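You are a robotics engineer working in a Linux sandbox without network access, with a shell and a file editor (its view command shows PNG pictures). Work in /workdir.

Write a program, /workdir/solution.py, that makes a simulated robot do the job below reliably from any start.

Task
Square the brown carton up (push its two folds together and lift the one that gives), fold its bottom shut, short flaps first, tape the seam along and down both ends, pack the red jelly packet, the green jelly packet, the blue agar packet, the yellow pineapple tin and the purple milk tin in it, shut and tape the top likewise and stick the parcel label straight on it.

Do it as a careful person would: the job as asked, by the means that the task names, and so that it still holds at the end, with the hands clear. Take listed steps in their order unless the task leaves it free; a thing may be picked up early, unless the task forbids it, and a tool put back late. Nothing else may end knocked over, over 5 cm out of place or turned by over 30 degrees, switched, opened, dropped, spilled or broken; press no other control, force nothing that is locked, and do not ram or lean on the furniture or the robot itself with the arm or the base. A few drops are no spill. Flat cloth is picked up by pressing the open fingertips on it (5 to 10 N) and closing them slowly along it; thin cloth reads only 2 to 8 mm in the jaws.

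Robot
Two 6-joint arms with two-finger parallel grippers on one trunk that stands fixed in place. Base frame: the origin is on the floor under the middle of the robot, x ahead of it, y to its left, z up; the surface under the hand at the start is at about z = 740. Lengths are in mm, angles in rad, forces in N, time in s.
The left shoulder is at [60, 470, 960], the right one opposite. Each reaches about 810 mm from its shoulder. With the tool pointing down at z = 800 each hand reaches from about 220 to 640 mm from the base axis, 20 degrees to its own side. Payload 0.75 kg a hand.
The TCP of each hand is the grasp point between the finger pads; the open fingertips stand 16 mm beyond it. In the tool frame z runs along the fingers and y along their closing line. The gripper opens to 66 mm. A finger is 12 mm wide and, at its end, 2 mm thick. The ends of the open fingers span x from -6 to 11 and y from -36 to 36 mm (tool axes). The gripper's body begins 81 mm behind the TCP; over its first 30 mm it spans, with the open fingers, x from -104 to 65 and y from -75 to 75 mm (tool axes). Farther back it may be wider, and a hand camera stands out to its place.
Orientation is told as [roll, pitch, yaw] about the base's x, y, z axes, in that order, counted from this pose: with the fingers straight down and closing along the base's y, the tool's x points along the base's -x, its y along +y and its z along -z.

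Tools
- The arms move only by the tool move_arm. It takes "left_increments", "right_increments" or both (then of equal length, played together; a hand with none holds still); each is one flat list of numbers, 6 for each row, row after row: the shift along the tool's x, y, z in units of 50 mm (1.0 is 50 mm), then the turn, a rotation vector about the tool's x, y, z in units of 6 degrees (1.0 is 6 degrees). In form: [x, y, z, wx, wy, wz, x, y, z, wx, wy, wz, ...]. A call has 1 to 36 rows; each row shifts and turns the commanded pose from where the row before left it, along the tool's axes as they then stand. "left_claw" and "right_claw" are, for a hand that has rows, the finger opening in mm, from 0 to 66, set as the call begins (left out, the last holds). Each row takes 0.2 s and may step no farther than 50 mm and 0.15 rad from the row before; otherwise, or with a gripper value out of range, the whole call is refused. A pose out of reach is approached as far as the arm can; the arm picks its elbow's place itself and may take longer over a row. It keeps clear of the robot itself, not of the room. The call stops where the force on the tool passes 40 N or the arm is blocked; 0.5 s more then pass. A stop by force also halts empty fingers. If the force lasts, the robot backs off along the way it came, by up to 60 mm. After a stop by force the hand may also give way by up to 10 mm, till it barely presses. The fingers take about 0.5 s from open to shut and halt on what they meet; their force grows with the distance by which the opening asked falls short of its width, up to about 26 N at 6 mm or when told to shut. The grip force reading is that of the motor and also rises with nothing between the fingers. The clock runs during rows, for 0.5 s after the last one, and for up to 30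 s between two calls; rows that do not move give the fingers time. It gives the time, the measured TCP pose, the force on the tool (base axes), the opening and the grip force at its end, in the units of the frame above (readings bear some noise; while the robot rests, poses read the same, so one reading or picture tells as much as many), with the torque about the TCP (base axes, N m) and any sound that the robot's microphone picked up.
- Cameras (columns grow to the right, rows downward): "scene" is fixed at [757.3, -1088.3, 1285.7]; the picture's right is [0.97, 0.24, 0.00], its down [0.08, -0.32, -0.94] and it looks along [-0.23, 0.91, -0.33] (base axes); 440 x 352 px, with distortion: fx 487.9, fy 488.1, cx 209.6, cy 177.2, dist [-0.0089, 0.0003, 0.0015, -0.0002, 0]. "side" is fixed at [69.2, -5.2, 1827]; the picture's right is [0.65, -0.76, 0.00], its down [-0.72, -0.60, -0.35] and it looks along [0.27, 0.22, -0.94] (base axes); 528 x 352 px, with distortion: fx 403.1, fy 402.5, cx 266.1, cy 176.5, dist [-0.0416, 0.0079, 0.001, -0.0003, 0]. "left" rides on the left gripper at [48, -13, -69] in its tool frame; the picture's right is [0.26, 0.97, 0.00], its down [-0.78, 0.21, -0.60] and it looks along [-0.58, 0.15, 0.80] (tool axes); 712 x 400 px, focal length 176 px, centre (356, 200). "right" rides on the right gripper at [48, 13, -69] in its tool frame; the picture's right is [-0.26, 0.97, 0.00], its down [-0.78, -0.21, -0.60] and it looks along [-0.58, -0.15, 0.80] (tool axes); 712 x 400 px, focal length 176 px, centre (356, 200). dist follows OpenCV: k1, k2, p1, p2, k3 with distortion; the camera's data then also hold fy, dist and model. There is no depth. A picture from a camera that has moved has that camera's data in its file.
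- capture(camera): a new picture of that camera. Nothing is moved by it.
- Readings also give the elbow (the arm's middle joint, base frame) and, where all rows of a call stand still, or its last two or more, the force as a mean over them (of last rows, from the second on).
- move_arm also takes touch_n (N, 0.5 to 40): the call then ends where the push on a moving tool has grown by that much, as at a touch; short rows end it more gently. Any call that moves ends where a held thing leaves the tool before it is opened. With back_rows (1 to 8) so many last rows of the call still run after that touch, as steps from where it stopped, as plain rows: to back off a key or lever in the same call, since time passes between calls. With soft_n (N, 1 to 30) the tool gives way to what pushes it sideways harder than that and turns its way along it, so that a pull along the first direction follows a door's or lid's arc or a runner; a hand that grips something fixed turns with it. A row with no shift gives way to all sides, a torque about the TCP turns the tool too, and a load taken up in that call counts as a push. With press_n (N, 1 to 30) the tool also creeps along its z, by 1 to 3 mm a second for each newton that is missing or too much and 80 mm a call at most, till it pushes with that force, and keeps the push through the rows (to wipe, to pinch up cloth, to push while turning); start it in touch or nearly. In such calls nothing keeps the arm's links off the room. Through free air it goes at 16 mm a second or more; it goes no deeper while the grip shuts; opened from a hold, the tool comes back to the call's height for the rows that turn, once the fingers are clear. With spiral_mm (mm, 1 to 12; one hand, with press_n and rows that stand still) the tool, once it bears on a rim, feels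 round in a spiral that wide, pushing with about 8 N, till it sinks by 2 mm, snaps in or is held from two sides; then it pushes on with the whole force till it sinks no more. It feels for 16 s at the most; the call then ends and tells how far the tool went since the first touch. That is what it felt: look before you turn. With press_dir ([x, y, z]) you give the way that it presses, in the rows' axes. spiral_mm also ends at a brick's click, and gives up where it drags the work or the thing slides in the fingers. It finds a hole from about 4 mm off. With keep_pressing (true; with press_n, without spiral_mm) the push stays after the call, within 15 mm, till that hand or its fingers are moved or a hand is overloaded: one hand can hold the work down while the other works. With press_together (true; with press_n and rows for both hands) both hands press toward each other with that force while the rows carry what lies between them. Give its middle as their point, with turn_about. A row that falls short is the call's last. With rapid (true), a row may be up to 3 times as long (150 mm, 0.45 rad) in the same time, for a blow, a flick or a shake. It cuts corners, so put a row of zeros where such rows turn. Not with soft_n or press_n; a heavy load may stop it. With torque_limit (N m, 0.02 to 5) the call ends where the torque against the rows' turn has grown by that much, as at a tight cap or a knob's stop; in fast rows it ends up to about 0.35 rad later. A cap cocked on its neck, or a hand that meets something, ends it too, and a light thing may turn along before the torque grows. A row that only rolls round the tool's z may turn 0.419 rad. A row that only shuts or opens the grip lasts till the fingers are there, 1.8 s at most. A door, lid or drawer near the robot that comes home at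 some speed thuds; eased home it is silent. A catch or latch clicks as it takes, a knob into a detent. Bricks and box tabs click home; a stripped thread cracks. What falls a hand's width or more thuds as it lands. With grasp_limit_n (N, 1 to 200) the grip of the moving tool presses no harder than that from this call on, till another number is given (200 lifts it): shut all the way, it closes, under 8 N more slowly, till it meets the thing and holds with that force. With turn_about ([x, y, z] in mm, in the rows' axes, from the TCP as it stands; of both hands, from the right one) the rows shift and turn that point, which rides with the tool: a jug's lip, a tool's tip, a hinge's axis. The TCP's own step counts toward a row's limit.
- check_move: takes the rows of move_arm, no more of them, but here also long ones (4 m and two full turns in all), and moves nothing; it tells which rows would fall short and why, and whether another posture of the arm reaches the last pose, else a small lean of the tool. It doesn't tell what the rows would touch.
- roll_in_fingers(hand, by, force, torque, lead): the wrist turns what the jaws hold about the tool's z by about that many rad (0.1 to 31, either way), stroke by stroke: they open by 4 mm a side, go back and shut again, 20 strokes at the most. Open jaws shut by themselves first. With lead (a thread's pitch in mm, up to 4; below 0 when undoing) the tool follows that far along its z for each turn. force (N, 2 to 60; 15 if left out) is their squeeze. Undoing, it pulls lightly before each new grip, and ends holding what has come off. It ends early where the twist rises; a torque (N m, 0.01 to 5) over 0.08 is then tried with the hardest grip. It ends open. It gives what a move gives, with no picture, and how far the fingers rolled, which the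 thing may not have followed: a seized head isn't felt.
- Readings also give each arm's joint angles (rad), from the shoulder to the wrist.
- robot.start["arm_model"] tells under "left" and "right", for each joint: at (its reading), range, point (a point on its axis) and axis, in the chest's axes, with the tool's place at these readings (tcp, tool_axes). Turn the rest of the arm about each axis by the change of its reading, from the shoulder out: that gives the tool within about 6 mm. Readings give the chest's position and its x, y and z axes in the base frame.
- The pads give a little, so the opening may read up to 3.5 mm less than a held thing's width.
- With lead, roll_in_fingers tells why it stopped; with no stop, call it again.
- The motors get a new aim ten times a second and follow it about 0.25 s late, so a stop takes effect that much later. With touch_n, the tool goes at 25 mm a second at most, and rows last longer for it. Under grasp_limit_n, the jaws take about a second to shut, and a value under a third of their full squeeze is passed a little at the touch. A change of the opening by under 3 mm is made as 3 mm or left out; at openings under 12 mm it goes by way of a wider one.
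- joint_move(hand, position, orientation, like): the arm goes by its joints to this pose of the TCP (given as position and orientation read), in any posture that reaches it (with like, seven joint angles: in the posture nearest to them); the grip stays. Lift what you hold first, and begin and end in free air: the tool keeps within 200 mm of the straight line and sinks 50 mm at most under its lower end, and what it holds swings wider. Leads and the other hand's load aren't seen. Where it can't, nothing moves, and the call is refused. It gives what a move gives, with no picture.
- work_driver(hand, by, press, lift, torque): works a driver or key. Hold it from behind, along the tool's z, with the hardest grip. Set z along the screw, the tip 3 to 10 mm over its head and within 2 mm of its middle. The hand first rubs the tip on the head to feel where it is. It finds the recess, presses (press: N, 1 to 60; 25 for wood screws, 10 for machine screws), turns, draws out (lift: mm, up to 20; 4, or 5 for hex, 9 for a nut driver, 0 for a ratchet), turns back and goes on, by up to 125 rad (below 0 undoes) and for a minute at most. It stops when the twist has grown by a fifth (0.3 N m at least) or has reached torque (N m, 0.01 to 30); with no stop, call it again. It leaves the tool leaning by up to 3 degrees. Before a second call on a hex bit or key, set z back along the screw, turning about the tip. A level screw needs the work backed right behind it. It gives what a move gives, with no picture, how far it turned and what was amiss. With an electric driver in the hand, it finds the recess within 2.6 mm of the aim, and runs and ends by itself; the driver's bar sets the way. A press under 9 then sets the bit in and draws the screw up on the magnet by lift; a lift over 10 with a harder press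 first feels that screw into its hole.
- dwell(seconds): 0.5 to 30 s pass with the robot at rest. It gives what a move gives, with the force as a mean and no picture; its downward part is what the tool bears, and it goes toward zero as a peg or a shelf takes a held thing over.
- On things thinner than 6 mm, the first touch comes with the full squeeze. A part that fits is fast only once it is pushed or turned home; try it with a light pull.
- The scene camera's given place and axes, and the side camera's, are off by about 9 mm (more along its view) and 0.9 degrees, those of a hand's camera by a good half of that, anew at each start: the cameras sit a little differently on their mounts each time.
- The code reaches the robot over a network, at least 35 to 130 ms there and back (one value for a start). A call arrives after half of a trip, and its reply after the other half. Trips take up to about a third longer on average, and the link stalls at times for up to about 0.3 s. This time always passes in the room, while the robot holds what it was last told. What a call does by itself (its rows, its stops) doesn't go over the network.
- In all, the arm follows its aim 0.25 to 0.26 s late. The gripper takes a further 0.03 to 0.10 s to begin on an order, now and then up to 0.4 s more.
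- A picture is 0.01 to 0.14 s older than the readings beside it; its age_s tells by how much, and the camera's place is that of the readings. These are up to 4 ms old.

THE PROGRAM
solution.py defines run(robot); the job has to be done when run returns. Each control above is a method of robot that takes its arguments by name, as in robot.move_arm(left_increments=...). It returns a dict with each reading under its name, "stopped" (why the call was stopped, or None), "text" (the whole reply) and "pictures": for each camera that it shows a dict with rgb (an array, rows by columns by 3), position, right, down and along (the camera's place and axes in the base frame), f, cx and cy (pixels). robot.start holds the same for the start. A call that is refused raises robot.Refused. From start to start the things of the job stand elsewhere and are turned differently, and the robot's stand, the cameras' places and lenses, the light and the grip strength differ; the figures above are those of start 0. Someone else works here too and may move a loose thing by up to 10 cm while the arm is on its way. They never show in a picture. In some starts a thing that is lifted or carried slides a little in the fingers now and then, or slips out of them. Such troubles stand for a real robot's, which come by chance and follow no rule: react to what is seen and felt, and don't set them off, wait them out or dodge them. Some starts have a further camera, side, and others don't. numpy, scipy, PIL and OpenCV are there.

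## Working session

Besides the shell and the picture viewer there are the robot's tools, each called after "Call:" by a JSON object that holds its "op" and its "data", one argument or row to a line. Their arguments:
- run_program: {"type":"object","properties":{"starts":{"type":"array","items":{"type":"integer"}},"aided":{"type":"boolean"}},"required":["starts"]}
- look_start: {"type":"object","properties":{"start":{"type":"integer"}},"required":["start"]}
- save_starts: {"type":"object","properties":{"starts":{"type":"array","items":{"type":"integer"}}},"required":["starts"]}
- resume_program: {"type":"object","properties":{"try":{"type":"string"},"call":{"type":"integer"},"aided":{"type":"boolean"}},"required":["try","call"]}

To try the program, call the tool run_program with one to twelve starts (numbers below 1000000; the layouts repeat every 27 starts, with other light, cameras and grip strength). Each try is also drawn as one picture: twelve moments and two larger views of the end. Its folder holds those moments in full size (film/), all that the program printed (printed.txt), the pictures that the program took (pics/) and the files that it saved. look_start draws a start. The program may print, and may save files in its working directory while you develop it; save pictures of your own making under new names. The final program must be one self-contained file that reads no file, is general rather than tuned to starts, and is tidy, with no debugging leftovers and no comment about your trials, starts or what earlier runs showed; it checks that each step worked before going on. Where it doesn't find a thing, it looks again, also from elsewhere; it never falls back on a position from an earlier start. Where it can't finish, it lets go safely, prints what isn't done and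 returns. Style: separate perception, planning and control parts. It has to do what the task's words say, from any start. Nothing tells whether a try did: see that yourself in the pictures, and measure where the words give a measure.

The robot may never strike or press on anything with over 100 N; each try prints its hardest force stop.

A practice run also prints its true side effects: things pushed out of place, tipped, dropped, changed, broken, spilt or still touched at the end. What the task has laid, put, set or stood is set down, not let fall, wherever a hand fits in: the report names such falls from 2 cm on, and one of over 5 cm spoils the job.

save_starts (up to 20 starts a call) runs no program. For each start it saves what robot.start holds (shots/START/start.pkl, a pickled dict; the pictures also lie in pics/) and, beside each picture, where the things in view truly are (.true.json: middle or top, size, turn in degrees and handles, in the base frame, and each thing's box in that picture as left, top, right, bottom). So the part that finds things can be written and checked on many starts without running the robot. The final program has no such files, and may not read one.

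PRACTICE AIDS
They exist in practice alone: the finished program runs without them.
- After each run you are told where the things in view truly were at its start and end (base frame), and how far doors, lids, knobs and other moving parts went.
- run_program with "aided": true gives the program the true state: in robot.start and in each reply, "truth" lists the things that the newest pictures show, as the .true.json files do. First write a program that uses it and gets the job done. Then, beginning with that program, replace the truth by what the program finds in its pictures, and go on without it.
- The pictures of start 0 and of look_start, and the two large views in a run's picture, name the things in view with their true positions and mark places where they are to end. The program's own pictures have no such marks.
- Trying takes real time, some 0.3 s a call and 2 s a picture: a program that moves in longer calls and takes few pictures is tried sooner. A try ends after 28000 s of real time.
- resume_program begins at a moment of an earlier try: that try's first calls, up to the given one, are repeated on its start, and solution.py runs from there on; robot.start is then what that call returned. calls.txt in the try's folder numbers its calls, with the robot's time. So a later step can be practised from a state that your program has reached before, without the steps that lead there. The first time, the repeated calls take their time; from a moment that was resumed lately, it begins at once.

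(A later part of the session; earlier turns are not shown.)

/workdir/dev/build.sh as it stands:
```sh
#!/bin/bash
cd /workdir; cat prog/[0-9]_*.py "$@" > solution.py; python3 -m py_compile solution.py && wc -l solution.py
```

```bash
cd /workdir && cat prog/4_job.py
```

```text
# ======================================================================================
# The job
# ======================================================================================

OPEN = 66
GENTLE, LIGHT, FIRM = 10, 12, 200
BUMP = 20
TRIES = 3
FLAT = 8
UPRIGHT, SPLAYED, AJAR, SHUT = (0,) * 4, (-45,) * 4, (55, 85, 55, 85), (90,) * 4


class Job:
    """The steps, each of which looks before it acts and checks what it did."""

    def __init__(self, robot):
        self.calibration = Calibration()
        self.arms = Arms(robot, self.calibration)
        self.carton = self.box = self.label = self.gun = self.gun_home = self.gun_place = self.hold = None
        self.shear, self.flaps, self.flipped, self.gun_astray = 2.0, UPRIGHT, False, False
        self.goods, self.views, self.set_down = {}, [], None

    def steps(self):
        return (('find the things', self.survey), ('lay the tape gun ready', self.park_gun),
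                ('square the carton up', self.square), ('stand it up', self.stand_up),
                ('fold its bottom shut', self.fold_bottom), ('tape the bottom', self.tape),
                ('turn the box over', self.turn_box), ('pack the goods', self.fill),
                ('fold the top shut', self.fold_top), ('tape the top', self.tape),
                ('put the tape gun back', self.return_gun), ('stick the label on', self.stick_label))

    # ---- Trying and letting go ---------------------------------------------------------

    def repeat(self, failure, act, done, tries=TRIES):
        """Call act(number) till done() tells that it has worked, and give what that told."""
        for number in range(tries):
            try:
                act(number)
            except Mishap:
                self.let_go()
            result = done()
            if result:
                return result
        raise Trouble(failure)

    def let_go(self):
        """Set down what a hand still holds, open both and lift them clear."""
        arms = self.arms
        for _ in range(TRIES):
            with suppress(Mishap):
                if self.set_down:
                    self.set_down()
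                break
        self.set_down = None
        for hand in HANDS:
            arms.carry(hand)
        with suppress(Mishap):
            arms.stay(HANDS, 4, claw=OPEN)
        for hand in sorted(HANDS, key=lambda h: -arms.pose(h).p[2]):
            with suppress(Mishap):
                arms.move({hand: getting_clear(hand, arms.goal(hand), 260)}, step=15)
            with suppress(Mishap):
                arms.jump(hand, for_hand(hand, REST))

    # ---- Looking -----------------------------------------------------------------------

    def look(self, ways, height=0):
        self.arms.travel(ways, height, claw=OPEN)
        self.views = [self.arms.view(hand) for hand in ways]
        return self.views

    def sweep(self, postures, height=0, hands=HANDS):
        """Pictures from the hands in a series of postures."""
        return [view for n, q in enumerate(postures)
                for view in self.look({hand: at_joints(hand, q) for hand in hands}, 0 if n else height)]

    def search(self, find, glances, height, tries=len(GLANCES)):
        """Look from one place after another till find(views) gives something."""
        for number in range(tries):
            with suppress(Mishap):
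                found = find(self.look(glances(number), height))
                if found:
                    return found
        return None

    def follow_up(self, find, glances, spot, height):
        """Look at a thing from close by till it is seen where it was expected; None if it is lost."""
        for _ in range(TRIES):
            expected, spot = spot, self.search(lambda views: find(views, spot), lambda n: glances(spot, n), height)
            if not spot or spot.distance(expected) < 20:
                return spot
        return None

    def close_in(self, sought, find, glances, spot, height):
        """Follow a thing up; if it is lost, sweep the table for it."""
        for _ in range(TRIES):
            found = self.follow_up(find, glances, spot, height)
            if found:
                return found
            spot = next(iter(sought.guess(self.sweep(LOOKOUTS, 290))), spot)
        raise Trouble(f'the {sought.name} is not to be found')

    def survey(self):
        def act(number):
            postures = [q + vec(-0.12 * number, 0, 0, 0, 0, 0) for q in SURVEY]
            for hand in HANDS:
                self.arms.jump(hand, for_hand(hand, postures[0]))
            views = self.sweep(postures)
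            self.carton = calibrate(views, self.calibration)
            self.gun = likeliest(views, sought_gun(False))
            self.label = likeliest(views, sought_label())
            self.goods = {good: likeliest(views, sought_good(good), self.gun if good.kind == 'red' else None)
                          for good in GOODS}
            self.arms.rest(*HANDS)

        def likeliest(views, sought, avoid=None):
            return next(iter(sought.guess(views, avoid=avoid)), None)

        def done():
            return all((self.carton, self.gun, self.label, *self.goods.values()))
        self.repeat('not all of them are to be seen', act, done)

    # ---- The tape gun on the table -----------------------------------------------------

    def see_gun(self):
        def find(views, spot):
            found = find_gun(views, spot, self.flipped)
            if found:
                self.flipped = found[1]
            return found and found[0]

        def glances(spot, number):
            handle = spot.at(95 if self.flipped else -75, 0, GUN_AXIS)
            return {'right': glance(handle, aim(spot.yaw, 0), (0, 0, 90), number)}
        found = not self.gun_astray and self.follow_up(find, glances, self.gun, 200)
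        if found:
            self.gun = found
        else:
            self.seek_gun()

    def seek_gun(self):
        """Look for the gun from high up; one that stands on its roll is tipped onto its side."""
        self.gun_astray = True
        for swing in (0, 0.15, -0.2) * 2:
            with suppress(Mishap):
                postures = [q + vec(swing, 0, 0, 0, 0, 0) for q in LOOKOUTS]
                lie, pose = find_fallen_gun(self.sweep(postures, 290, ['right']))
                if lie and lie.flat:
                    self.gun, self.flipped = Spot(*pose[1][:2], wrap(heading(pose[0][:, 1]) - 90)), lie.flipped
                    return
                if lie:
                    self.tip_gun_over(gun_tipping(*pose, self.gun_place or self.gun))
        raise Trouble('the tape gun cannot be found lying flat')

    def tip_gun_over(self, ways):
        arms = self.arms
        arms.travel({'right': ways[0]}, 290, claw=56)
        arms.move({'right': ways[1]}, step=5, touch=BUMP)
        arms.stay(['right'], 7, claw=0, grip=FIRM)
        arms.move({'right': ways[2:-1]}, step=10)
        arms.stay(['right'], 4, claw=56)
        arms.move({'right': ways[-1]}, step=12)

    def check_gun(self):
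        if not 15 < self.arms.gap('right') < 27:
            raise Mishap('the fingers do not hold the tape gun')

    def gun_lies(self, flipped, spot, distance):
        return self.flipped == flipped and self.gun.distance(spot) < distance and abs(self.gun.yaw - spot.yaw) < 18

    def grasp_gun(self, spot, grip):
        """Take the handle lightly, so that the gun can swing in the fingers."""
        ways = to_handle(spot, self.flipped, grip)
        self.arms.travel({'right': ways[0]}, 290 if self.gun_astray else 0, claw=52)
        self.arms.move({'right': ways[1:]}, step=10)
        self.gun_astray = True
        self.arms.stay(['right'], 9, claw=0, grip=LIGHT)
        self.check_gun()
        self.arms.carry('right', Load(GUN_WEIGHT / 3))

    def lower_gun(self, laying, spot, flipped, rescue=False):
        """Feel for the table with the roller, let the gun swing down and let go of it.

        laying(slid) gives the ways for a gun that has slid so far through the fingers.
        """
        arms, touch, slid = self.arms, raised(laying(0)[0], 7 if flipped else 0), 0
        self.check_gun()
        if rescue:
            arms.move({'left': getting_clear('left', arms.goal('left'), 290)}, step=15)
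            arms.move({'right': over_the_top('right', arms.goal('right'), raised(touch, 105), 390)}, step=20)
        else:
            arms.move({'right': raised(touch, 50)}, step=20)
        try:
            arms.move({'right': touch}, step=5, touch=BUMP)
        except Stopped:
            self.check_gun()
            slid = np.clip((arms.pose('right').p[2] - touch.p[2]) / sin(65), 0, 85)
        arms.carry('right', Load(GUN_WEIGHT / 3))
        arms.move({'right': laying(slid)[1:]}, step=15, claw=0, grip=LIGHT)
        self.check_gun()
        self.gun, self.flipped, self.set_down, self.gun_astray = spot, flipped, None, False
        arms.carry('right')
        arms.stay(['right'], 4, claw=55)
        arms.shift('right', Z * 60)

    def turn_gun_over(self, flipped, target):
        """Turn the gun end over end till it lies at target, flipped or not."""
        def act(number):
            spot, over = for_the_wrist(self.gun), not self.flipped
            lay_down = partial(self.lower_gun, partial(gun_laying, target, over), target, over)
            self.grasp_gun(spot, END_GRIP)
            raising = gun_raising(spot, self.flipped)
            arms.move({'right': raising}, step=15)
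            arms.stay(['right'], 3, claw=0, grip=FIRM)
            arms.carry('right', Load(GUN_WEIGHT))
            self.set_down = partial(lay_down, rescue=True)
            arms.move({'right': gun_lifting(raising[-1])}, step=20)
            lay_down()

        def done():
            self.see_gun()
            return self.gun_lies(flipped, target, 28)
        arms = self.arms
        self.repeat('the tape gun cannot be turned over', act, done, 2 * TRIES)

    def ready_gun(self):
        self.see_gun()
        if not self.gun_lies(True, self.gun_place, 60):
            self.turn_gun_over(True, self.gun_place)

    def park_gun(self):
        self.see_gun()
        self.gun_home, self.gun_place = self.gun, gun_park(self.goods.values())
        self.turn_gun_over(True, self.gun_place)
        self.arms.rest('right')

    def return_gun(self):
        self.arms.rest('left')
        self.see_gun()
        self.turn_gun_over(False, gun_return(self.gun_home))
        self.arms.rest('right')

    # ---- Setting the carton up ---------------------------------------------------------

    def see_lying(self):
        middle = self.carton.shifted(u=WIDTH / 2 * cos(self.shear))
        top = 40 + 0.8 * WIDTH * sin(self.shear)
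        found = self.search(lambda views: find_lying(views, self.carton, self.shear),
                            lambda n: box_glance(middle, top, n), 260)
        if not found:
            raise Trouble('the carton is not to be found')
        self.carton, self.shear = found.spot, found.values[3]

    def bring_carton(self):
        """Drag the flat carton to where both arms reach its folds."""
        def act(number):
            arms.travel(pressing_flat(self.carton, 40), 160, claw=40)
            arms.move(pressing_flat(self.carton, 10, -4 * Z), step=8, hold=1)
            arms.move(dragging(self.carton, place), step=10, spin=3)
            self.carton = place
            arms.move({hand: [replace(way, push=-2 * Z), raised(way, 40)]
                       for hand, way in pressing_flat(place, 10).items()}, step=12)

        def done():
            self.see_lying()
            return self.carton.distance(place) < 20 and abs(self.carton.yaw - place.yaw) < 8
        arms, place = self.arms, squaring_place(self.goods.values())
        if not done():
            self.repeat('the carton cannot be brought within reach', act, done, TRIES + 1)

    def corner(self, hand):
        posture = self.arms.pose(hand)
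        return posture.p + posture.R @ CORNER

    def span(self):
        return np.linalg.norm(self.corner('left') - self.corner('right'))

    def take_folds(self, poke):
        """Fingertips jam when they slide on the table, so the left hand hovers as it closes up."""
        arms, upright = self.arms, (3, poke[1])
        for apart in (12, 19):
            beside = flat_folds(self.carton, upright, 0, apart=apart, down=1)
            arms.travel({hand: raised(way, 30) for hand, way in beside.items()}, 160, claw=56)
            arms.move(beside, step=8, hold=1)
            if all(arms.pose(hand).p[2] < beside[hand].p[2] + 6 for hand in HANDS):
                break
        hover = arms.pose('left').p[2] - beside['left'].p[2] + 2.5
        stop = self.carton.local(self.corner('right'))[0]
        spot = self.carton.shifted(u=stop - LENGTH / 2 - WIDTH)
        pushing = flat_folds(spot, upright, 5)['left']
        arms.move({'left': [raised(beside['left'], hover + 1), replace(pushing, p=pushing.p + Z * hover)]},
                  step=5, hold=2)
        fold = spot.shifted(u=spot.local(self.corner('left'))[0] + LENGTH / 2)
        landed = flat_folds(fold, poke, 0, apart=2, down=1)['left']
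        arms.move({'left': [raised(landed, hover + 2), landed]}, step=5, spin=4, hold=1)
        self.carton = spot.toward(fold, 0.5)
        arms.move(flat_folds(self.carton, poke, 8, down=1), hold=2)

    def break_open(self, poke):
        """Push the flat carton's folds together and lift the right one till it gives."""
        self.take_folds(poke)
        arms, spot = self.arms, self.carton
        near = self.carton = replace(spot, x=385)
        arms.move(both([flat_folds(spot.toward(near, k), poke, 8, k) for k in (0.1, 0.4, 0.7, 1)]), step=10, hold=1)
        flat = self.span()
        for squeeze in range(11, 30, 2):
            arms.move(flat_folds(near, poke, squeeze, 1), hold=1)
            if self.span() < flat - 8:
                self.shear = 45
                return
        arms.move(both([flat_folds(near, poke, 7, k) for k in (1, 0.6, 0.3, 0)]), step=10)
        arms.move(flat_folds(near, poke, 0, apart=14), step=8)
        raise Mishap('the fold does not give')

    def take_open_folds(self):
        beside = open_folds(self.carton, self.shear, 0, 0, 12)
        self.arms.travel({hand: raised(way, 30) for hand, way in beside.items()}, 200, claw=56)
        self.arms.move(beside, step=8)

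    def square(self):
        def act(number):
            if self.shear < FLAT:
                self.bring_carton()
            for hand in HANDS:
                arms.carry(hand, Load(contact=CORNER))
            if self.shear < FLAT:
                self.break_open(POKES[number % len(POKES)])
            else:
                self.take_open_folds()
            arms.move(pushing_open(self.carton, self.shear), step=7)
            arms.move(overbending(self.carton, place, self.shear), step=8, hold=3)
            arms.move(letting_out(place), step=8)
            self.carton, self.shear = place, 80
            for hand in HANDS:
< truncated lines 336-367 >
...n does not stand', act, lambda: self.sees_box(UPRIGHT))

    # ---- The opened box ----------------------------------------------------------------

    def sees_box(self, *looks, kind='card', hands=HANDS, afar=False):
        """Look for the box, its upper flaps at about one of these sets of angles; update its place and theirs."""
        box = self.box
        top = box.top + FLAP * max(0, cos(np.abs(looks[0]).min()))

        def glances(number):
            ways = box_glance(box.spot, top, number, afar)
            return {hand: ways[hand] for hand in hands}
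        found = self.search(lambda views: find_box(views, box.spot, box.middle, looks, kind), glances, top + 45)
        if found:
            self.box, self.flaps = replace(box, spot=found.spot), tuple(found.values[4:])
        return bool(found)

    def see_box(self, *looks, **options):
        if not self.sees_box(*looks, **options):
            raise Trouble('the box is not to be found')

    def carry_box(self):
        """The fingers stand open astride the upright short flaps: take the box to the work place."""
        arms, start, middle = self.arms, self.box.spot, self.box.middle
        arms.move(pinch(start, middle))
        self.pinch_flaps()
        arms.move(carrying(start, WORK, middle), step=10)
        self.box = Box(WORK, middle)
        arms.move(pinch(WORK, middle - 2), step=5)
        arms.stay(HANDS, 4, claw=30)
        arms.move(pinch(WORK, middle, beyond=45))

    def box_is_near(self, distance, angle):
        return self.box.spot.distance(WORK) < distance and abs(self.box.spot.yaw - WORK.yaw) < angle

    def centre_box(self, flaps, distance=18, angle=6, kind='card'):
        """Bring the box back to the work place if it has strayed from it."""
        def act(number):
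            box = self.box
            if flaps == UPRIGHT:
                arms.travel(pinch(box.spot, box.middle, beyond=50), box.top + 120, claw=44)
                self.carry_box()
            elif flaps == SPLAYED:
                arms.travel(in_corners(box.spot, 130, 32), CARRYING, claw=4)
                arms.move(sliding(box.spot, WORK), step=7)
            else:
                ways = shifting(box, WORK)
                arms.travel(ways[0], box.top + 120, claw=OPEN)
                arms.move(both(ways[1:]), step=8)
            self.box = replace(box, spot=WORK)

        def done():
            self.see_box(flaps, kind=kind)
            return self.box_is_near(distance, angle)
        arms = self.arms
        if not self.box_is_near(distance, angle):
            self.repeat('the box cannot be brought to the work place', act, done)

    def fold_bottom(self):
        def short_flaps(number):
            self.centre_box(self.flaps if number else UPRIGHT)
            arms.travel(firsts(self.box.straddling(OVER_SHORT_FLAP)), 255, claw=OPEN)
            arms.move(self.box.straddling(SHORT_FLAP_IN), step=12)
            arms.stay(HANDS, 11, claw=0, grip=LIGHT)
            arms.stay(HANDS, 4, claw=50)
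            arms.move(self.box.straddling(OFF_SHORT_FLAP), step=15)

        def short_flaps_down():
            self.see_box(*((0, right, 0, left) for right in (90, 10) for left in (90, 10)))
            return min(self.flaps[1::2]) > 74

        def long_flaps(number):
            self.centre_box(self.flaps, 30, 8)
            outside = {hand: outside_long(self.box, hand, 100, 56) for hand in HANDS}
            arms.travel(firsts(outside), 270, claw=4)
            arms.move(outside, step=15)
            arms.move({hand: folding_long(self.box, hand, 0) for hand in HANDS}, step=7)
            self.let_long_flaps_go()
        arms = self.arms
        self.repeat('the short flaps do not stay down', short_flaps, short_flaps_down)
        self.repeat('the long flaps do not fold', long_flaps, self.long_flaps_folded)

    def let_long_flaps_go(self):
        self.arms.wait(5)
        self.arms.move({hand: off_long(self.box, hand) for hand in HANDS}, step=10)

    def long_flaps_folded(self):
        self.see_box(AJAR)
        return min(self.flaps[::2]) > 38

    # ---- Taping ------------------------------------------------------------------------

    def take_gun(self):
        """Pick the gun up and see how it lies in the fingers."""
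        arms = self.arms
        self.ready_gun()
        self.grasp_gun(self.gun, TAPE_GRIP)
        taking = gun_taking(self.gun)
        arms.move({'right': taking[1:-1]}, step=15)
        arms.stay(['right'], 3, claw=0, grip=FIRM)
        arms.move({'right': taking[-1]}, step=15)
        arms.carry('right', Load(GUN_WEIGHT, GUN_MIDDLE))
        self.set_down = partial(self.put_gun_down, rescue=True)
        arms.move({'right': [raised(taking[-1], 40), gun_upright(self.gun), SHOWING_GUN]}, step=20, hold=1)
        self.hold = self.search(lambda views: find_hold(views, arms.pose('right')), gun_glance, 290, TRIES)
        self.check_gun()
        if not self.hold or not fit_to_tape(self.hold):
            raise Mishap('the gun lies badly in the fingers')
        arms.carry('right', Load(GUN_WEIGHT, GUN_MIDDLE, self.hold.roller))

    def put_gun_down(self, rescue=False):
        self.lower_gun(lambda slid: gun_taking(self.gun_place, slid)[::-1], self.gun_place, True, rescue)

    def draw_tape(self):
        arms, box = self.arms, self.box

        def roll(states, **options):
            arms.move({'right': rolling(box, self.hold, states)}, **options)
        arms.travel({'left': landing(box)[0]}, box.top + 100, claw=OPEN)
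        arms.move({'left': landing(box)[1:]}, step=6, spin=3.5)
        roll(to_first_end(box))
        roll(AT_FIRST_END, step=5, hold=3)
        roll(UP_FIRST_END, step=6)
        roll(ONTO_SEAM, step=4, hold=2)
        roll(SEAM_START, step=7)
        arms.move({'left': making_way(box)}, step=10)
        roll(ALONG_SEAM, step=7)
        arms.move({'left': steadying(box)[:2]}, step=15)
        arms.move({'left': steadying(box)[2:]}, step=4)
        roll(DOWN_SECOND_END, step=5)
        roll(CUTTING, step=5, spin=3)
        roll(OFF_SECOND_END, step=15)
        arms.move({'left': steadying(box)[1::-1]}, step=12)

    def tape(self):
        def act(number):
            kind = 'taped card' if number else 'card'
            self.centre_box(self.flaps, 35, 8, kind)
            self.take_gun()
            self.see_box(self.flaps, kind=kind, hands=['left'])
            self.draw_tape()
            self.arms.move({'right': gun_upright(self.gun_place)}, step=20)
            self.put_gun_down()

        def done():
            if self.gun_astray:
                self.ready_gun()
            self.see_box(SHUT, AJAR, kind='taped card')
            box, views = self.box, self.views

            def taped(more):
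                views.extend(more)
                return seam_is_taped(views, box.spot, box.top) and ends_are_taped(views, box.spot, box.top)
            shut = np.mean(self.flaps[::2]) > 66
            return shut and self.search(taped, lambda n: end_glances(box, n), box.top + 45, 2)
        self.repeat('the tape does not hold', act, done, 2 * TRIES)

    # ---- Turning the box over and filling it -------------------------------------------

    def turn_box(self):
        def act(number):
            spot = self.box.spot
            ways = to_corners(spot)
            arms.travel(ways[0], 240, claw=OPEN)
            arms.move(both(ways[1:4]), spin=8)
            arms.move(both(ways[4:]), step=10)
            arms.move(by_corners(spot, STANDING, 0, 35, squeeze=12), hold=2)
            arms.move(turning_over(spot, WORK))
            self.box = replace(self.box, spot=turned_over(WORK))
            arms.move(by_corners(WORK, SITTING - 2, 180, -35, squeeze=12), step=5)
            arms.move(both(off_corners(WORK)[:2]), step=7)
            arms.move(off_corners(WORK)[2])

        def done():
            """The outline is the same either way up, but the tape shows only on the shut side."""
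            self.box = Box(self.box.spot, SITTING)
            self.see_box(UPRIGHT, kind='taped card')
            return not shows_tape(self.views, self.box.spot, STANDING + SITTING)
        arms = self.arms
        self.repeat('the box does not turn over', act, done)
        self.centre_box(UPRIGHT)

    def splay(self):
        def act(number):
            for long in (False, True):
                ways = splaying(self.box, long)
                arms.travel(firsts(ways), 200, claw=4)
                arms.move({hand: w[1:-1] for hand, w in ways.items()}, step=8, hold=5)
                arms.move({hand: w[-1] for hand, w in ways.items()}, step=15)

        def done():
            self.see_box(SPLAYED)
            return max(self.flaps) < -20
        arms = self.arms
        self.repeat('the flaps do not stay out of the way', act, done)

    def see_good(self, good):
        def glances(spot, number):
            way = picking(good, spot, [])
            return {nearer_hand(spot): glance(way.p, way.R, (0, 0, 85), number)}
        self.goods[good] = self.close_in(sought_good(good), lambda views, spot: find_good(views, good, spot),
                                         glances, self.goods[good], CARRYING)

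    def pack(self, good):
        def act(number):
            nonlocal released
            released = False
            self.centre_box(SPLAYED, 30, 9)
            self.see_good(good)
            spot = self.goods[good]
            hand = nearer_hand(spot)
            others = {other: place for other, place in self.goods.items() if other != good}
            way = picking(good, spot, obstacles(others, self.label, self.gun, self.box))
            middle = way.R.T @ (spot.at(height=good.height / 2) - way.p) * (1, 0, 1)
            arms.travel({hand: drawn_back(way, 55)}, 120, claw=opening_for(good))
            arms.move({hand: way}, step=5, touch=BUMP)
            arms.stay([hand], 8, claw=0, grip=GENTLE)
            check_hold(hand)
            arms.carry(hand, Load(1))
            self.set_down = lambda: carry(hand, way)
            arms.move({hand: lifting(hand, way)}, step=30)
            self.see_box(SPLAYED, hands=[other for other in HANDS if other != hand], afar=True)
            if not self.box_is_near(45, 14):
                raise Mishap('the box has moved')
            carry(hand, packing(self.box, good, middle))
            released = True

        def carry(hand, way):
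            check_hold(hand)
            arms.move({hand: over_the_top(hand, arms.goal(hand), raised(way, 50), CARRYING)}, step=30, spin=7)
            arms.move({hand: way}, step=10)
            self.set_down = None
            arms.carry(hand)
            held = arms.gap(hand)
            arms.stay([hand], 3, claw=min(max(held, good.width) + 6, OPEN))
            if arms.gap(hand) < held + 2:
                raise Mishap('the fingers do not open')
            arms.move({hand: [drawn_back(way, 30), highest(hand, way, 190)]}, step=20)

        def check_hold(hand):
            if not -6 < arms.gap(hand) - good.width < 9:
                raise Mishap(f'the fingers do not hold the {good.name}')

        def done():
            self.see_box(SPLAYED, hands=[nearer_hand(self.goods[good])])
            box = self.box
            return shows_in_box(self.views, good, box.spot) or released and self.search(
                lambda views: shows_in_box(views, good, box.spot), lambda n: box_glance(box.spot, 150, n), 195)
        arms, released = self.arms, False
        self.repeat(f'the {good.name} cannot be packed', act, done, 2 * TRIES)
        del self.goods[good]

    def fill(self):
        self.splay()
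        for good in GOODS:
            self.pack(good)

    def fold_top(self):
        def act(number):
            box = self.box
            short = folding_short(box)
            arms.travel(firsts(short), 210, claw=4)
            arms.move({hand: ways[1] for hand, ways in short.items()})
            arms.move({hand: ways[2:] for hand, ways in short.items()}, step=10, hold=10)
            arms.move(off_short(box), step=15)
            arms.move({'right': bridging(box)[:2]}, claw=OPEN)
            arms.move({'right': bridging(box)[2:]}, step=8)
            arms.move({'left': to_far_long(box)}, step=20)
            arms.move({'left': holding_far_long(box)}, step=8)
            arms.move({'right': off_bridge(box)}, step=15)
            arms.move({'right': outside_long(box, 'right', 165, 20)[1]}, claw=4)
            arms.move({'right': folding_long(box, 'right', -60)}, step=8)
            self.let_long_flaps_go()
        arms = self.arms
        self.see_box(SPLAYED)
        self.centre_box(SPLAYED, 26, 6)
        self.repeat('the flaps do not fold', act, self.long_flaps_folded)

    # ---- The label ---------------------------------------------------------------------

    def see_label(self):
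        def glances(spot, number):
            return {'left': glance(spot.at(height=FEEDER), aim(spot.yaw, 30), (0, 0, 90), number)}
        self.label = self.close_in(sought_label(), sought_label().find, glances, self.label, 220)

    def stick_label(self):
        def act(number):
            box = self.box
            self.see_label()
            peel, lay = peeling(self.label), laying_label(box)
            arms.travel({'left': peel[0]}, 170, claw=24)
            arms.move({'left': peel[1]}, step=8)
            arms.stay(['left'], 8, claw=0, grip=FIRM)
            arms.move({'left': peel[2:]}, step=7)
            arms.move({'left': lay[0], 'right': ready_to_dab(box)}, claw={'right': 44})
            arms.move({'left': lay[1:5]}, step=5)
            arms.move({'right': raised(dabbing(box, 28)[0], 45)})
            arms.move({'right': dabbing(box, 28)}, step=5)
            arms.move({'left': lay[5]}, claw=12, hold=3)
            arms.move({'left': lay[6:]}, step=8)
            arms.move({'right': dabbing(box, -28)}, step=5)
            arms.shift('right', 100 * Z)

        def stuck():
            box = self.box
            sought = sought_label(box.top, range(-90, 90, 6))
            return self.search(lambda views: sought.find(views, box.spot),
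                               lambda n: {'right': box_glance(box.spot, box.top, n)['right']}, box.top + 100, TRIES)
        arms = self.arms
        self.see_box(SHUT, kind='taped card')
        self.centre_box(SHUT, 35, 8, 'taped card')
        arms.rest('right')
        label = self.repeat('the label is not on the box', act, stuck)
        arms.rest(*HANDS)
        if abs(wrap(label.yaw - self.box.spot.yaw, 0, 180)) > 10:
            raise Trouble('the label sticks askew')


def run(robot):
    job = Job(robot)
    steps = job.steps()
    for number, (name, step) in enumerate(steps):
        try:
            step()
        except (Trouble, ArithmeticError, ValueError) as trouble:
            job.let_go()
            print(f'Could not {name}: {trouble}.')
            print('Not done:', '; '.join(name for name, _ in steps[number:]) + '.')
            return
    print('The box is packed, taped and labelled.')
```

```bash
cd /workdir && dev/build.sh && cp solution.py x/final_v2.py && python3 -m pyflakes solution.py 2>/dev/null; awk 'length > 120' solution.py | head; free -m; nproc
```

```text
2466 solution.py
               total        used        free      shared  buff/cache   available
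Mem:            3984         361        3523          13         332        3623
Swap:              0           0           0
2
```

```bash
cd /workdir && cat prog/0_base.py prog/3_control.py
```

```text
"""Square up, fold, tape, pack and label a carton with two arms.

Lengths are in mm, forces in N, joint angles in rad and all other angles in degrees.
The file has five parts: geometry, perception, planning, control and the job.
"""
from contextlib import suppress
from dataclasses import astuple, dataclass, field, replace
from functools import partial
from itertools import product
from typing import Callable

import cv2
import numpy as np
from scipy.ndimage import map_coordinates
from scipy.spatial.transform import Rotation

# ======================================================================================
# Geometry
# ======================================================================================

DEG = np.pi / 180
X, Y, Z = np.eye(3)
ZERO = np.zeros(3)
HANDS = ('left', 'right')
SIDES = (('left', 1), ('right', -1))
TABLE, TABLE_EDGE = 740.0, 270.0
DOWN = np.diag([-1.0, 1.0, -1.0])


class Trouble(Exception):
    """A step can't be carried out, or didn't work."""


class Mishap(Trouble):
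    """An attempt went wrong in a way that another one may put right."""


class Unreachable(Mishap):
    """A planned move lies beyond an arm's reach."""


def vec(*values):
    return np.array(values, float)


def unit(v):
    return v / np.linalg.norm(v)


def turn(rotvec):
    return cv2.Rodrigues(np.asarray(rotvec, float))[0]


def about(axis, degrees):
    return turn(axis * degrees * DEG)


def rotvec(R):
    return Rotation.from_matrix(R).as_rotvec()


def sin(degrees):
    return np.sin(degrees * DEG)


def cos(degrees):
    return np.cos(degrees * DEG)


def heading(v):
    return np.arctan2(v[1], v[0]) / DEG


def wrap(degrees, middle=0.0, period=360.0):
    """The equivalent angle that lies nearest to middle."""
    return middle + (degrees - middle + period / 2) % period - period / 2


def aim(azimuth, tilt, roll=0.0):
    """Tool axes: fingers tilted from straight down toward an azimuth, then rolled."""
    return about(Z, azimuth) @ about(Y, -tilt) @ DOWN @ about(Z, roll)


@dataclass(frozen=True)
class Spot:
    """Where a thing stands on the table: u runs along it, v across it."""
    x: float
    y: float
    yaw: float

    @property
    def U(self):
        return vec(cos(self.yaw), sin(self.yaw), 0)

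    @property
    def V(self):
        return vec(-sin(self.yaw), cos(self.yaw), 0)

    def at(self, u=0.0, v=0.0, height=0.0):
        return vec(self.x, self.y, TABLE + height) + u * self.U + v * self.V

    def local(self, point):
        return about(Z, -self.yaw) @ (point - self.at())

    def shifted(self, u=0.0, v=0.0, yaw=0.0):
        return Spot(*self.at(u, v)[:2], self.yaw + yaw)

    def toward(self, other, share):
        return Spot(self.x + (other.x - self.x) * share, self.y + (other.y - self.y) * share,
                    self.yaw + (other.yaw - self.yaw) * share)

    def distance(self, other):
        return np.hypot(self.x - other.x, self.y - other.y)


SHOULDER = {'left': vec(60, 470, 960), 'right': vec(60, -470, 960)}
JOINT_LOW = vec(-3.054, -1.815, 0.42, -3.054, -1.832, -3.054)
JOINT_HIGH = vec(3.054, 1.2217, 3.106, 3.054, 2.199, 3.054)
MIRROR = vec(-1, 1, 1, -1, 1, -1)
UPPER_ARM, FOREARM, HAND_LENGTH, ELBOW_OFFSET = 305.9, 300.0, 199.8, 0.196
FLANGE = np.array([[0, 0, 1.0], [0, 1, 0], [-1, 0, 0]])
TIP = 16.0


@dataclass
class Posture:
    """An arm at given joint angles."""
    p: np.ndarray
    R: np.ndarray
    axes: np.ndarray
    pivots: np.ndarray

    def jacobian(self, point):
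        """How a point on the tool shifts, and the tool turns, with each joint."""
        return np.vstack([np.cross(self.axes, point - self.pivots).T, self.axes.T])


def forward(hand, q):
    base = turn(Z * q[0])
    lean = q[1] + ELBOW_OFFSET
    shoulder = SHOULDER[hand]
    elbow = shoulder + base @ vec(np.sin(lean), 0, np.cos(lean)) * UPPER_ARM
    forearm = base @ turn(Y * (q[1] + q[2] - np.pi / 2))
    wrist = elbow + FOREARM * forearm[:, 0]
    rolled = forearm @ turn(X * q[3])
    R = rolled @ turn(Y * q[4]) @ turn(X * q[5]) @ FLANGE
    axes = np.array([Z, base[:, 1], base[:, 1], forearm[:, 0], rolled[:, 1], R[:, 2]])
    pivots = np.array([shoulder, shoulder, elbow, wrist, wrist, wrist])
    return Posture(wrist + HAND_LENGTH * R[:, 2], R, axes, pivots)


def inverse(hand, p, R, wrist_up=False):
    """Joint angles for a tool pose, or None where it is out of reach."""
    d = p - HAND_LENGTH * R[:, 2] - SHOULDER[hand]
    c = (d @ d - UPPER_ARM ** 2 - FOREARM ** 2) / (2 * UPPER_ARM * FOREARM)
    if abs(c) > 1:
        return None
    bend = np.arccos(c)
    q0 = np.arctan2(d[1], d[0])
    q1 = (np.arctan2(np.hypot(d[0], d[1]), d[2]) - ELBOW_OFFSET
          - np.arctan2(FOREARM * np.sin(bend), UPPER_ARM + FOREARM * c))
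    q2 = bend + ELBOW_OFFSET
    M = (turn(Z * q0) @ turn(Y * (q1 + q2 - np.pi / 2))).T @ R @ FLANGE.T
    s = -1 if wrist_up else 1
    q = vec(q0, q1, q2, np.arctan2(s * M[1, 0], -s * M[2, 0]),
            s * np.arccos(np.clip(M[0, 0], -1, 1)), np.arctan2(s * M[0, 1], s * M[0, 2]))
    return q if np.all(q > JOINT_LOW + 0.02) and np.all(q < JOINT_HIGH - 0.02) else None


def for_hand(hand, q):
    """The left arm's joint angles are the right one's, mirrored."""
    return q * MIRROR if hand == 'left' else q


def read_joints(reply, hand):
    return for_hand(hand, np.delete(np.array(reply[hand + '_joint angles'], float), 2))

# ======================================================================================
# Control
# ======================================================================================

JOINT_STIFFNESS = vec(75, 270, 200, 75, 150, 11) * 1000
MAX_ROWS = 36


class Stopped(Mishap):
    """The robot refused a move or ended it early."""


@dataclass
class Load:
    """What a hand carries, and the point at which it pushes (tool axes)."""
    weight: float = 0.0
    middle: np.ndarray = field(default_factory=ZERO.copy)
    contact: np.ndarray = field(default_factory=ZERO.copy)


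class Arm:
    """Turns true joint angles and wanted pushes into commands for one soft arm."""

    def __init__(self, hand, calibration):
        self.hand = hand
        self.calibration = calibration
        self.load = Load()
        self.command = self.goal = self.drag = None

    def true_joints(self, reply):
        return read_joints(reply, self.hand) + self.calibration.joints(self.hand)

    def reset(self, reply):
        """After a stop the arm is told to stay where it is."""
        self.goal, self.drag = Row(self.true_joints(reply), ZERO), np.zeros(6)
        self.command = self.command_for(self.goal)

    def lead(self, posture, q):
        """How far the command has to lie ahead to make up for sag and friction."""
        upper, fore = np.sin(q[1] + ELBOW_OFFSET), np.sin(q[1] + q[2])
        along = posture.axes @ np.cross(Z, posture.R[:, 2])
        across = posture.axes @ np.cross(Z, posture.R[:, 0])
        sag = vec(0, -17.3 * upper - 8.9 * fore - 3.4 * along[1], -6.9 * fore - 4.9 * along[2],
                  -6.8 * along[3] + 3.4 * across[3], -4.2 * along[4] + 2 * across[4], 0)
        friction = vec(2, 6.5 + 13 * abs(upper), 7 + 2 * along[2], 3.5, 3.5, 3.5)
        return (sag + friction * self.drag) / 1000

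    def command_for(self, row):
        posture = forward(self.hand, row.q)
        lift = self.load.weight * Z
        torque = (np.cross(posture.R @ self.load.contact, row.push)
                  + np.cross(posture.R @ self.load.middle, lift))
        give = posture.jacobian(posture.p).T @ np.r_[row.push + lift, torque] / JOINT_STIFFNESS
        q = row.q - self.calibration.joints(self.hand) + self.lead(posture, row.q) + give
        aimed = forward(self.hand, q)
        return aimed.p, aimed.R

    def advance(self, row):
        """The shift and turn, in the robot's units, that lead on to this row."""
        self.drag = np.clip(self.drag + (row.q - self.goal.q) / 0.004, -1, 1)
        (p0, R0), (p1, R1) = self.command, self.command_for(row)
        shift, spin = R0.T @ (p1 - p0), rotvec(R0.T @ R1)
        shift *= min(1, 49.5 / max(np.linalg.norm(shift), 1e-9))
        spin *= min(1, 0.148 / max(np.linalg.norm(spin), 1e-9))
        self.command, self.goal = (p0 + R0 @ shift, R0 @ turn(spin)), row
        return [*(shift / 50), *(spin / (6 * DEG))]


class Arms:
    """Both arms: plays planned ways and tells how they went."""

    def __init__(self, robot, calibration):
        self.robot = robot
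        self.reply = robot.start
        self.arm = {hand: Arm(hand, calibration) for hand in HANDS}
        self.reset()

    def reset(self):
        for arm in self.arm.values():
            arm.reset(self.reply)

    def call(self, control, **arguments):
        try:
            self.reply = control(**arguments)
            reason = self.reply['stopped'] or next((key for key in self.reply if 'out of reach' in key), None)
        except self.robot.Refused as refusal:
            reason = f'refused: {refusal}'
        if reason:
            self.reset()
            raise Stopped(reason)

    def pose(self, hand):
        return forward(hand, self.arm[hand].true_joints(self.reply))

    def goal(self, hand):
        row = self.arm[hand].goal
        posture = forward(hand, row.q)
        return Way(posture.p, posture.R, row.push, wrist_up=row.q[4] < 0)

    def gap(self, hand):
        return self.reply[hand + '_finger_gap']

    def carry(self, hand, load=None):
        self.arm[hand].load = load or Load()

    def jump(self, hand, q):
        """A move by the joints, after which the commanded pose is known."""
        arm = self.arm[hand]
        arm.goal, arm.drag = Row(q, ZERO), np.zeros(6)
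        p, R = arm.command = arm.command_for(arm.goal)
        like = np.insert(for_hand(hand, q), 2, 0.0)
        angles = Rotation.from_matrix(R @ DOWN).as_euler('xyz')
        self.call(self.robot.joint_move, hand=hand, position=p.tolist(), orientation=angles.tolist(),
                  like=like.tolist())

    def move(self, ways, step=25.0, spin=6.0, hold=0, claw=None, grip=None, touch=None):
        """Play ways ({hand: way or list}) together.

        claw is one opening or {hand: opening}; grip limits the squeeze; a push of touch stops the move.
        """
        rows = plan_rows({hand: self.arm[hand].goal for hand in ways}, ways, step, spin)
        options = {name: force for name, force in (('grasp_limit_n', grip), ('touch_n', touch)) if force}
        if claw is not None:
            openings = claw if isinstance(claw, dict) else dict.fromkeys(ways, claw)
            options.update({hand + '_claw': float(gap) for hand, gap in openings.items()})
        rows += rows[-1:] * hold
        for first in range(0, len(rows), MAX_ROWS):
            for hand in ways:
                options[hand + '_increments'] = [float(x) for row in rows[first:first + MAX_ROWS]
                                                 for x in self.arm[hand].advance(row[hand])]
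            self.call(self.robot.move_arm, **options)

    def travel(self, ways, height, claw=None):
        """Go to poses by way of a height over the table; a wrist that has to flip does so up there."""
        for hand, way in ways.items():
            if way.wrist_up != self.goal(hand).wrist_up:
                self.move({hand: highest(hand, self.goal(hand), height)})
                above = highest(hand, way, height)
                self.jump(hand, solve(hand, above.p, above.R, above.wrist_up))
        self.move({hand: over_the_top(hand, self.goal(hand), way, height) for hand, way in ways.items()},
                  step=40, spin=8, hold=1, claw=claw)

    def rest(self, *hands):
        self.travel({hand: at_joints(hand, REST) for hand in hands}, 290)

    def stay(self, hands, rows, claw=None, grip=None):
        self.move({hand: self.goal(hand) for hand in hands}, hold=rows - 1, claw=claw, grip=grip)

    def shift(self, hand, by, **options):
        goal = self.goal(hand)
        self.move({hand: replace(goal, p=goal.p + by, push=ZERO)}, **options)

    def wait(self, seconds):
        self.call(self.robot.dwell, seconds=seconds)

    def view(self, hand):
        picture = self.robot.capture(camera=hand)['pictures'][hand]
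        return View(hand, read_joints(self.reply, hand), self.gap(hand), picture, self.arm[hand].calibration)
```

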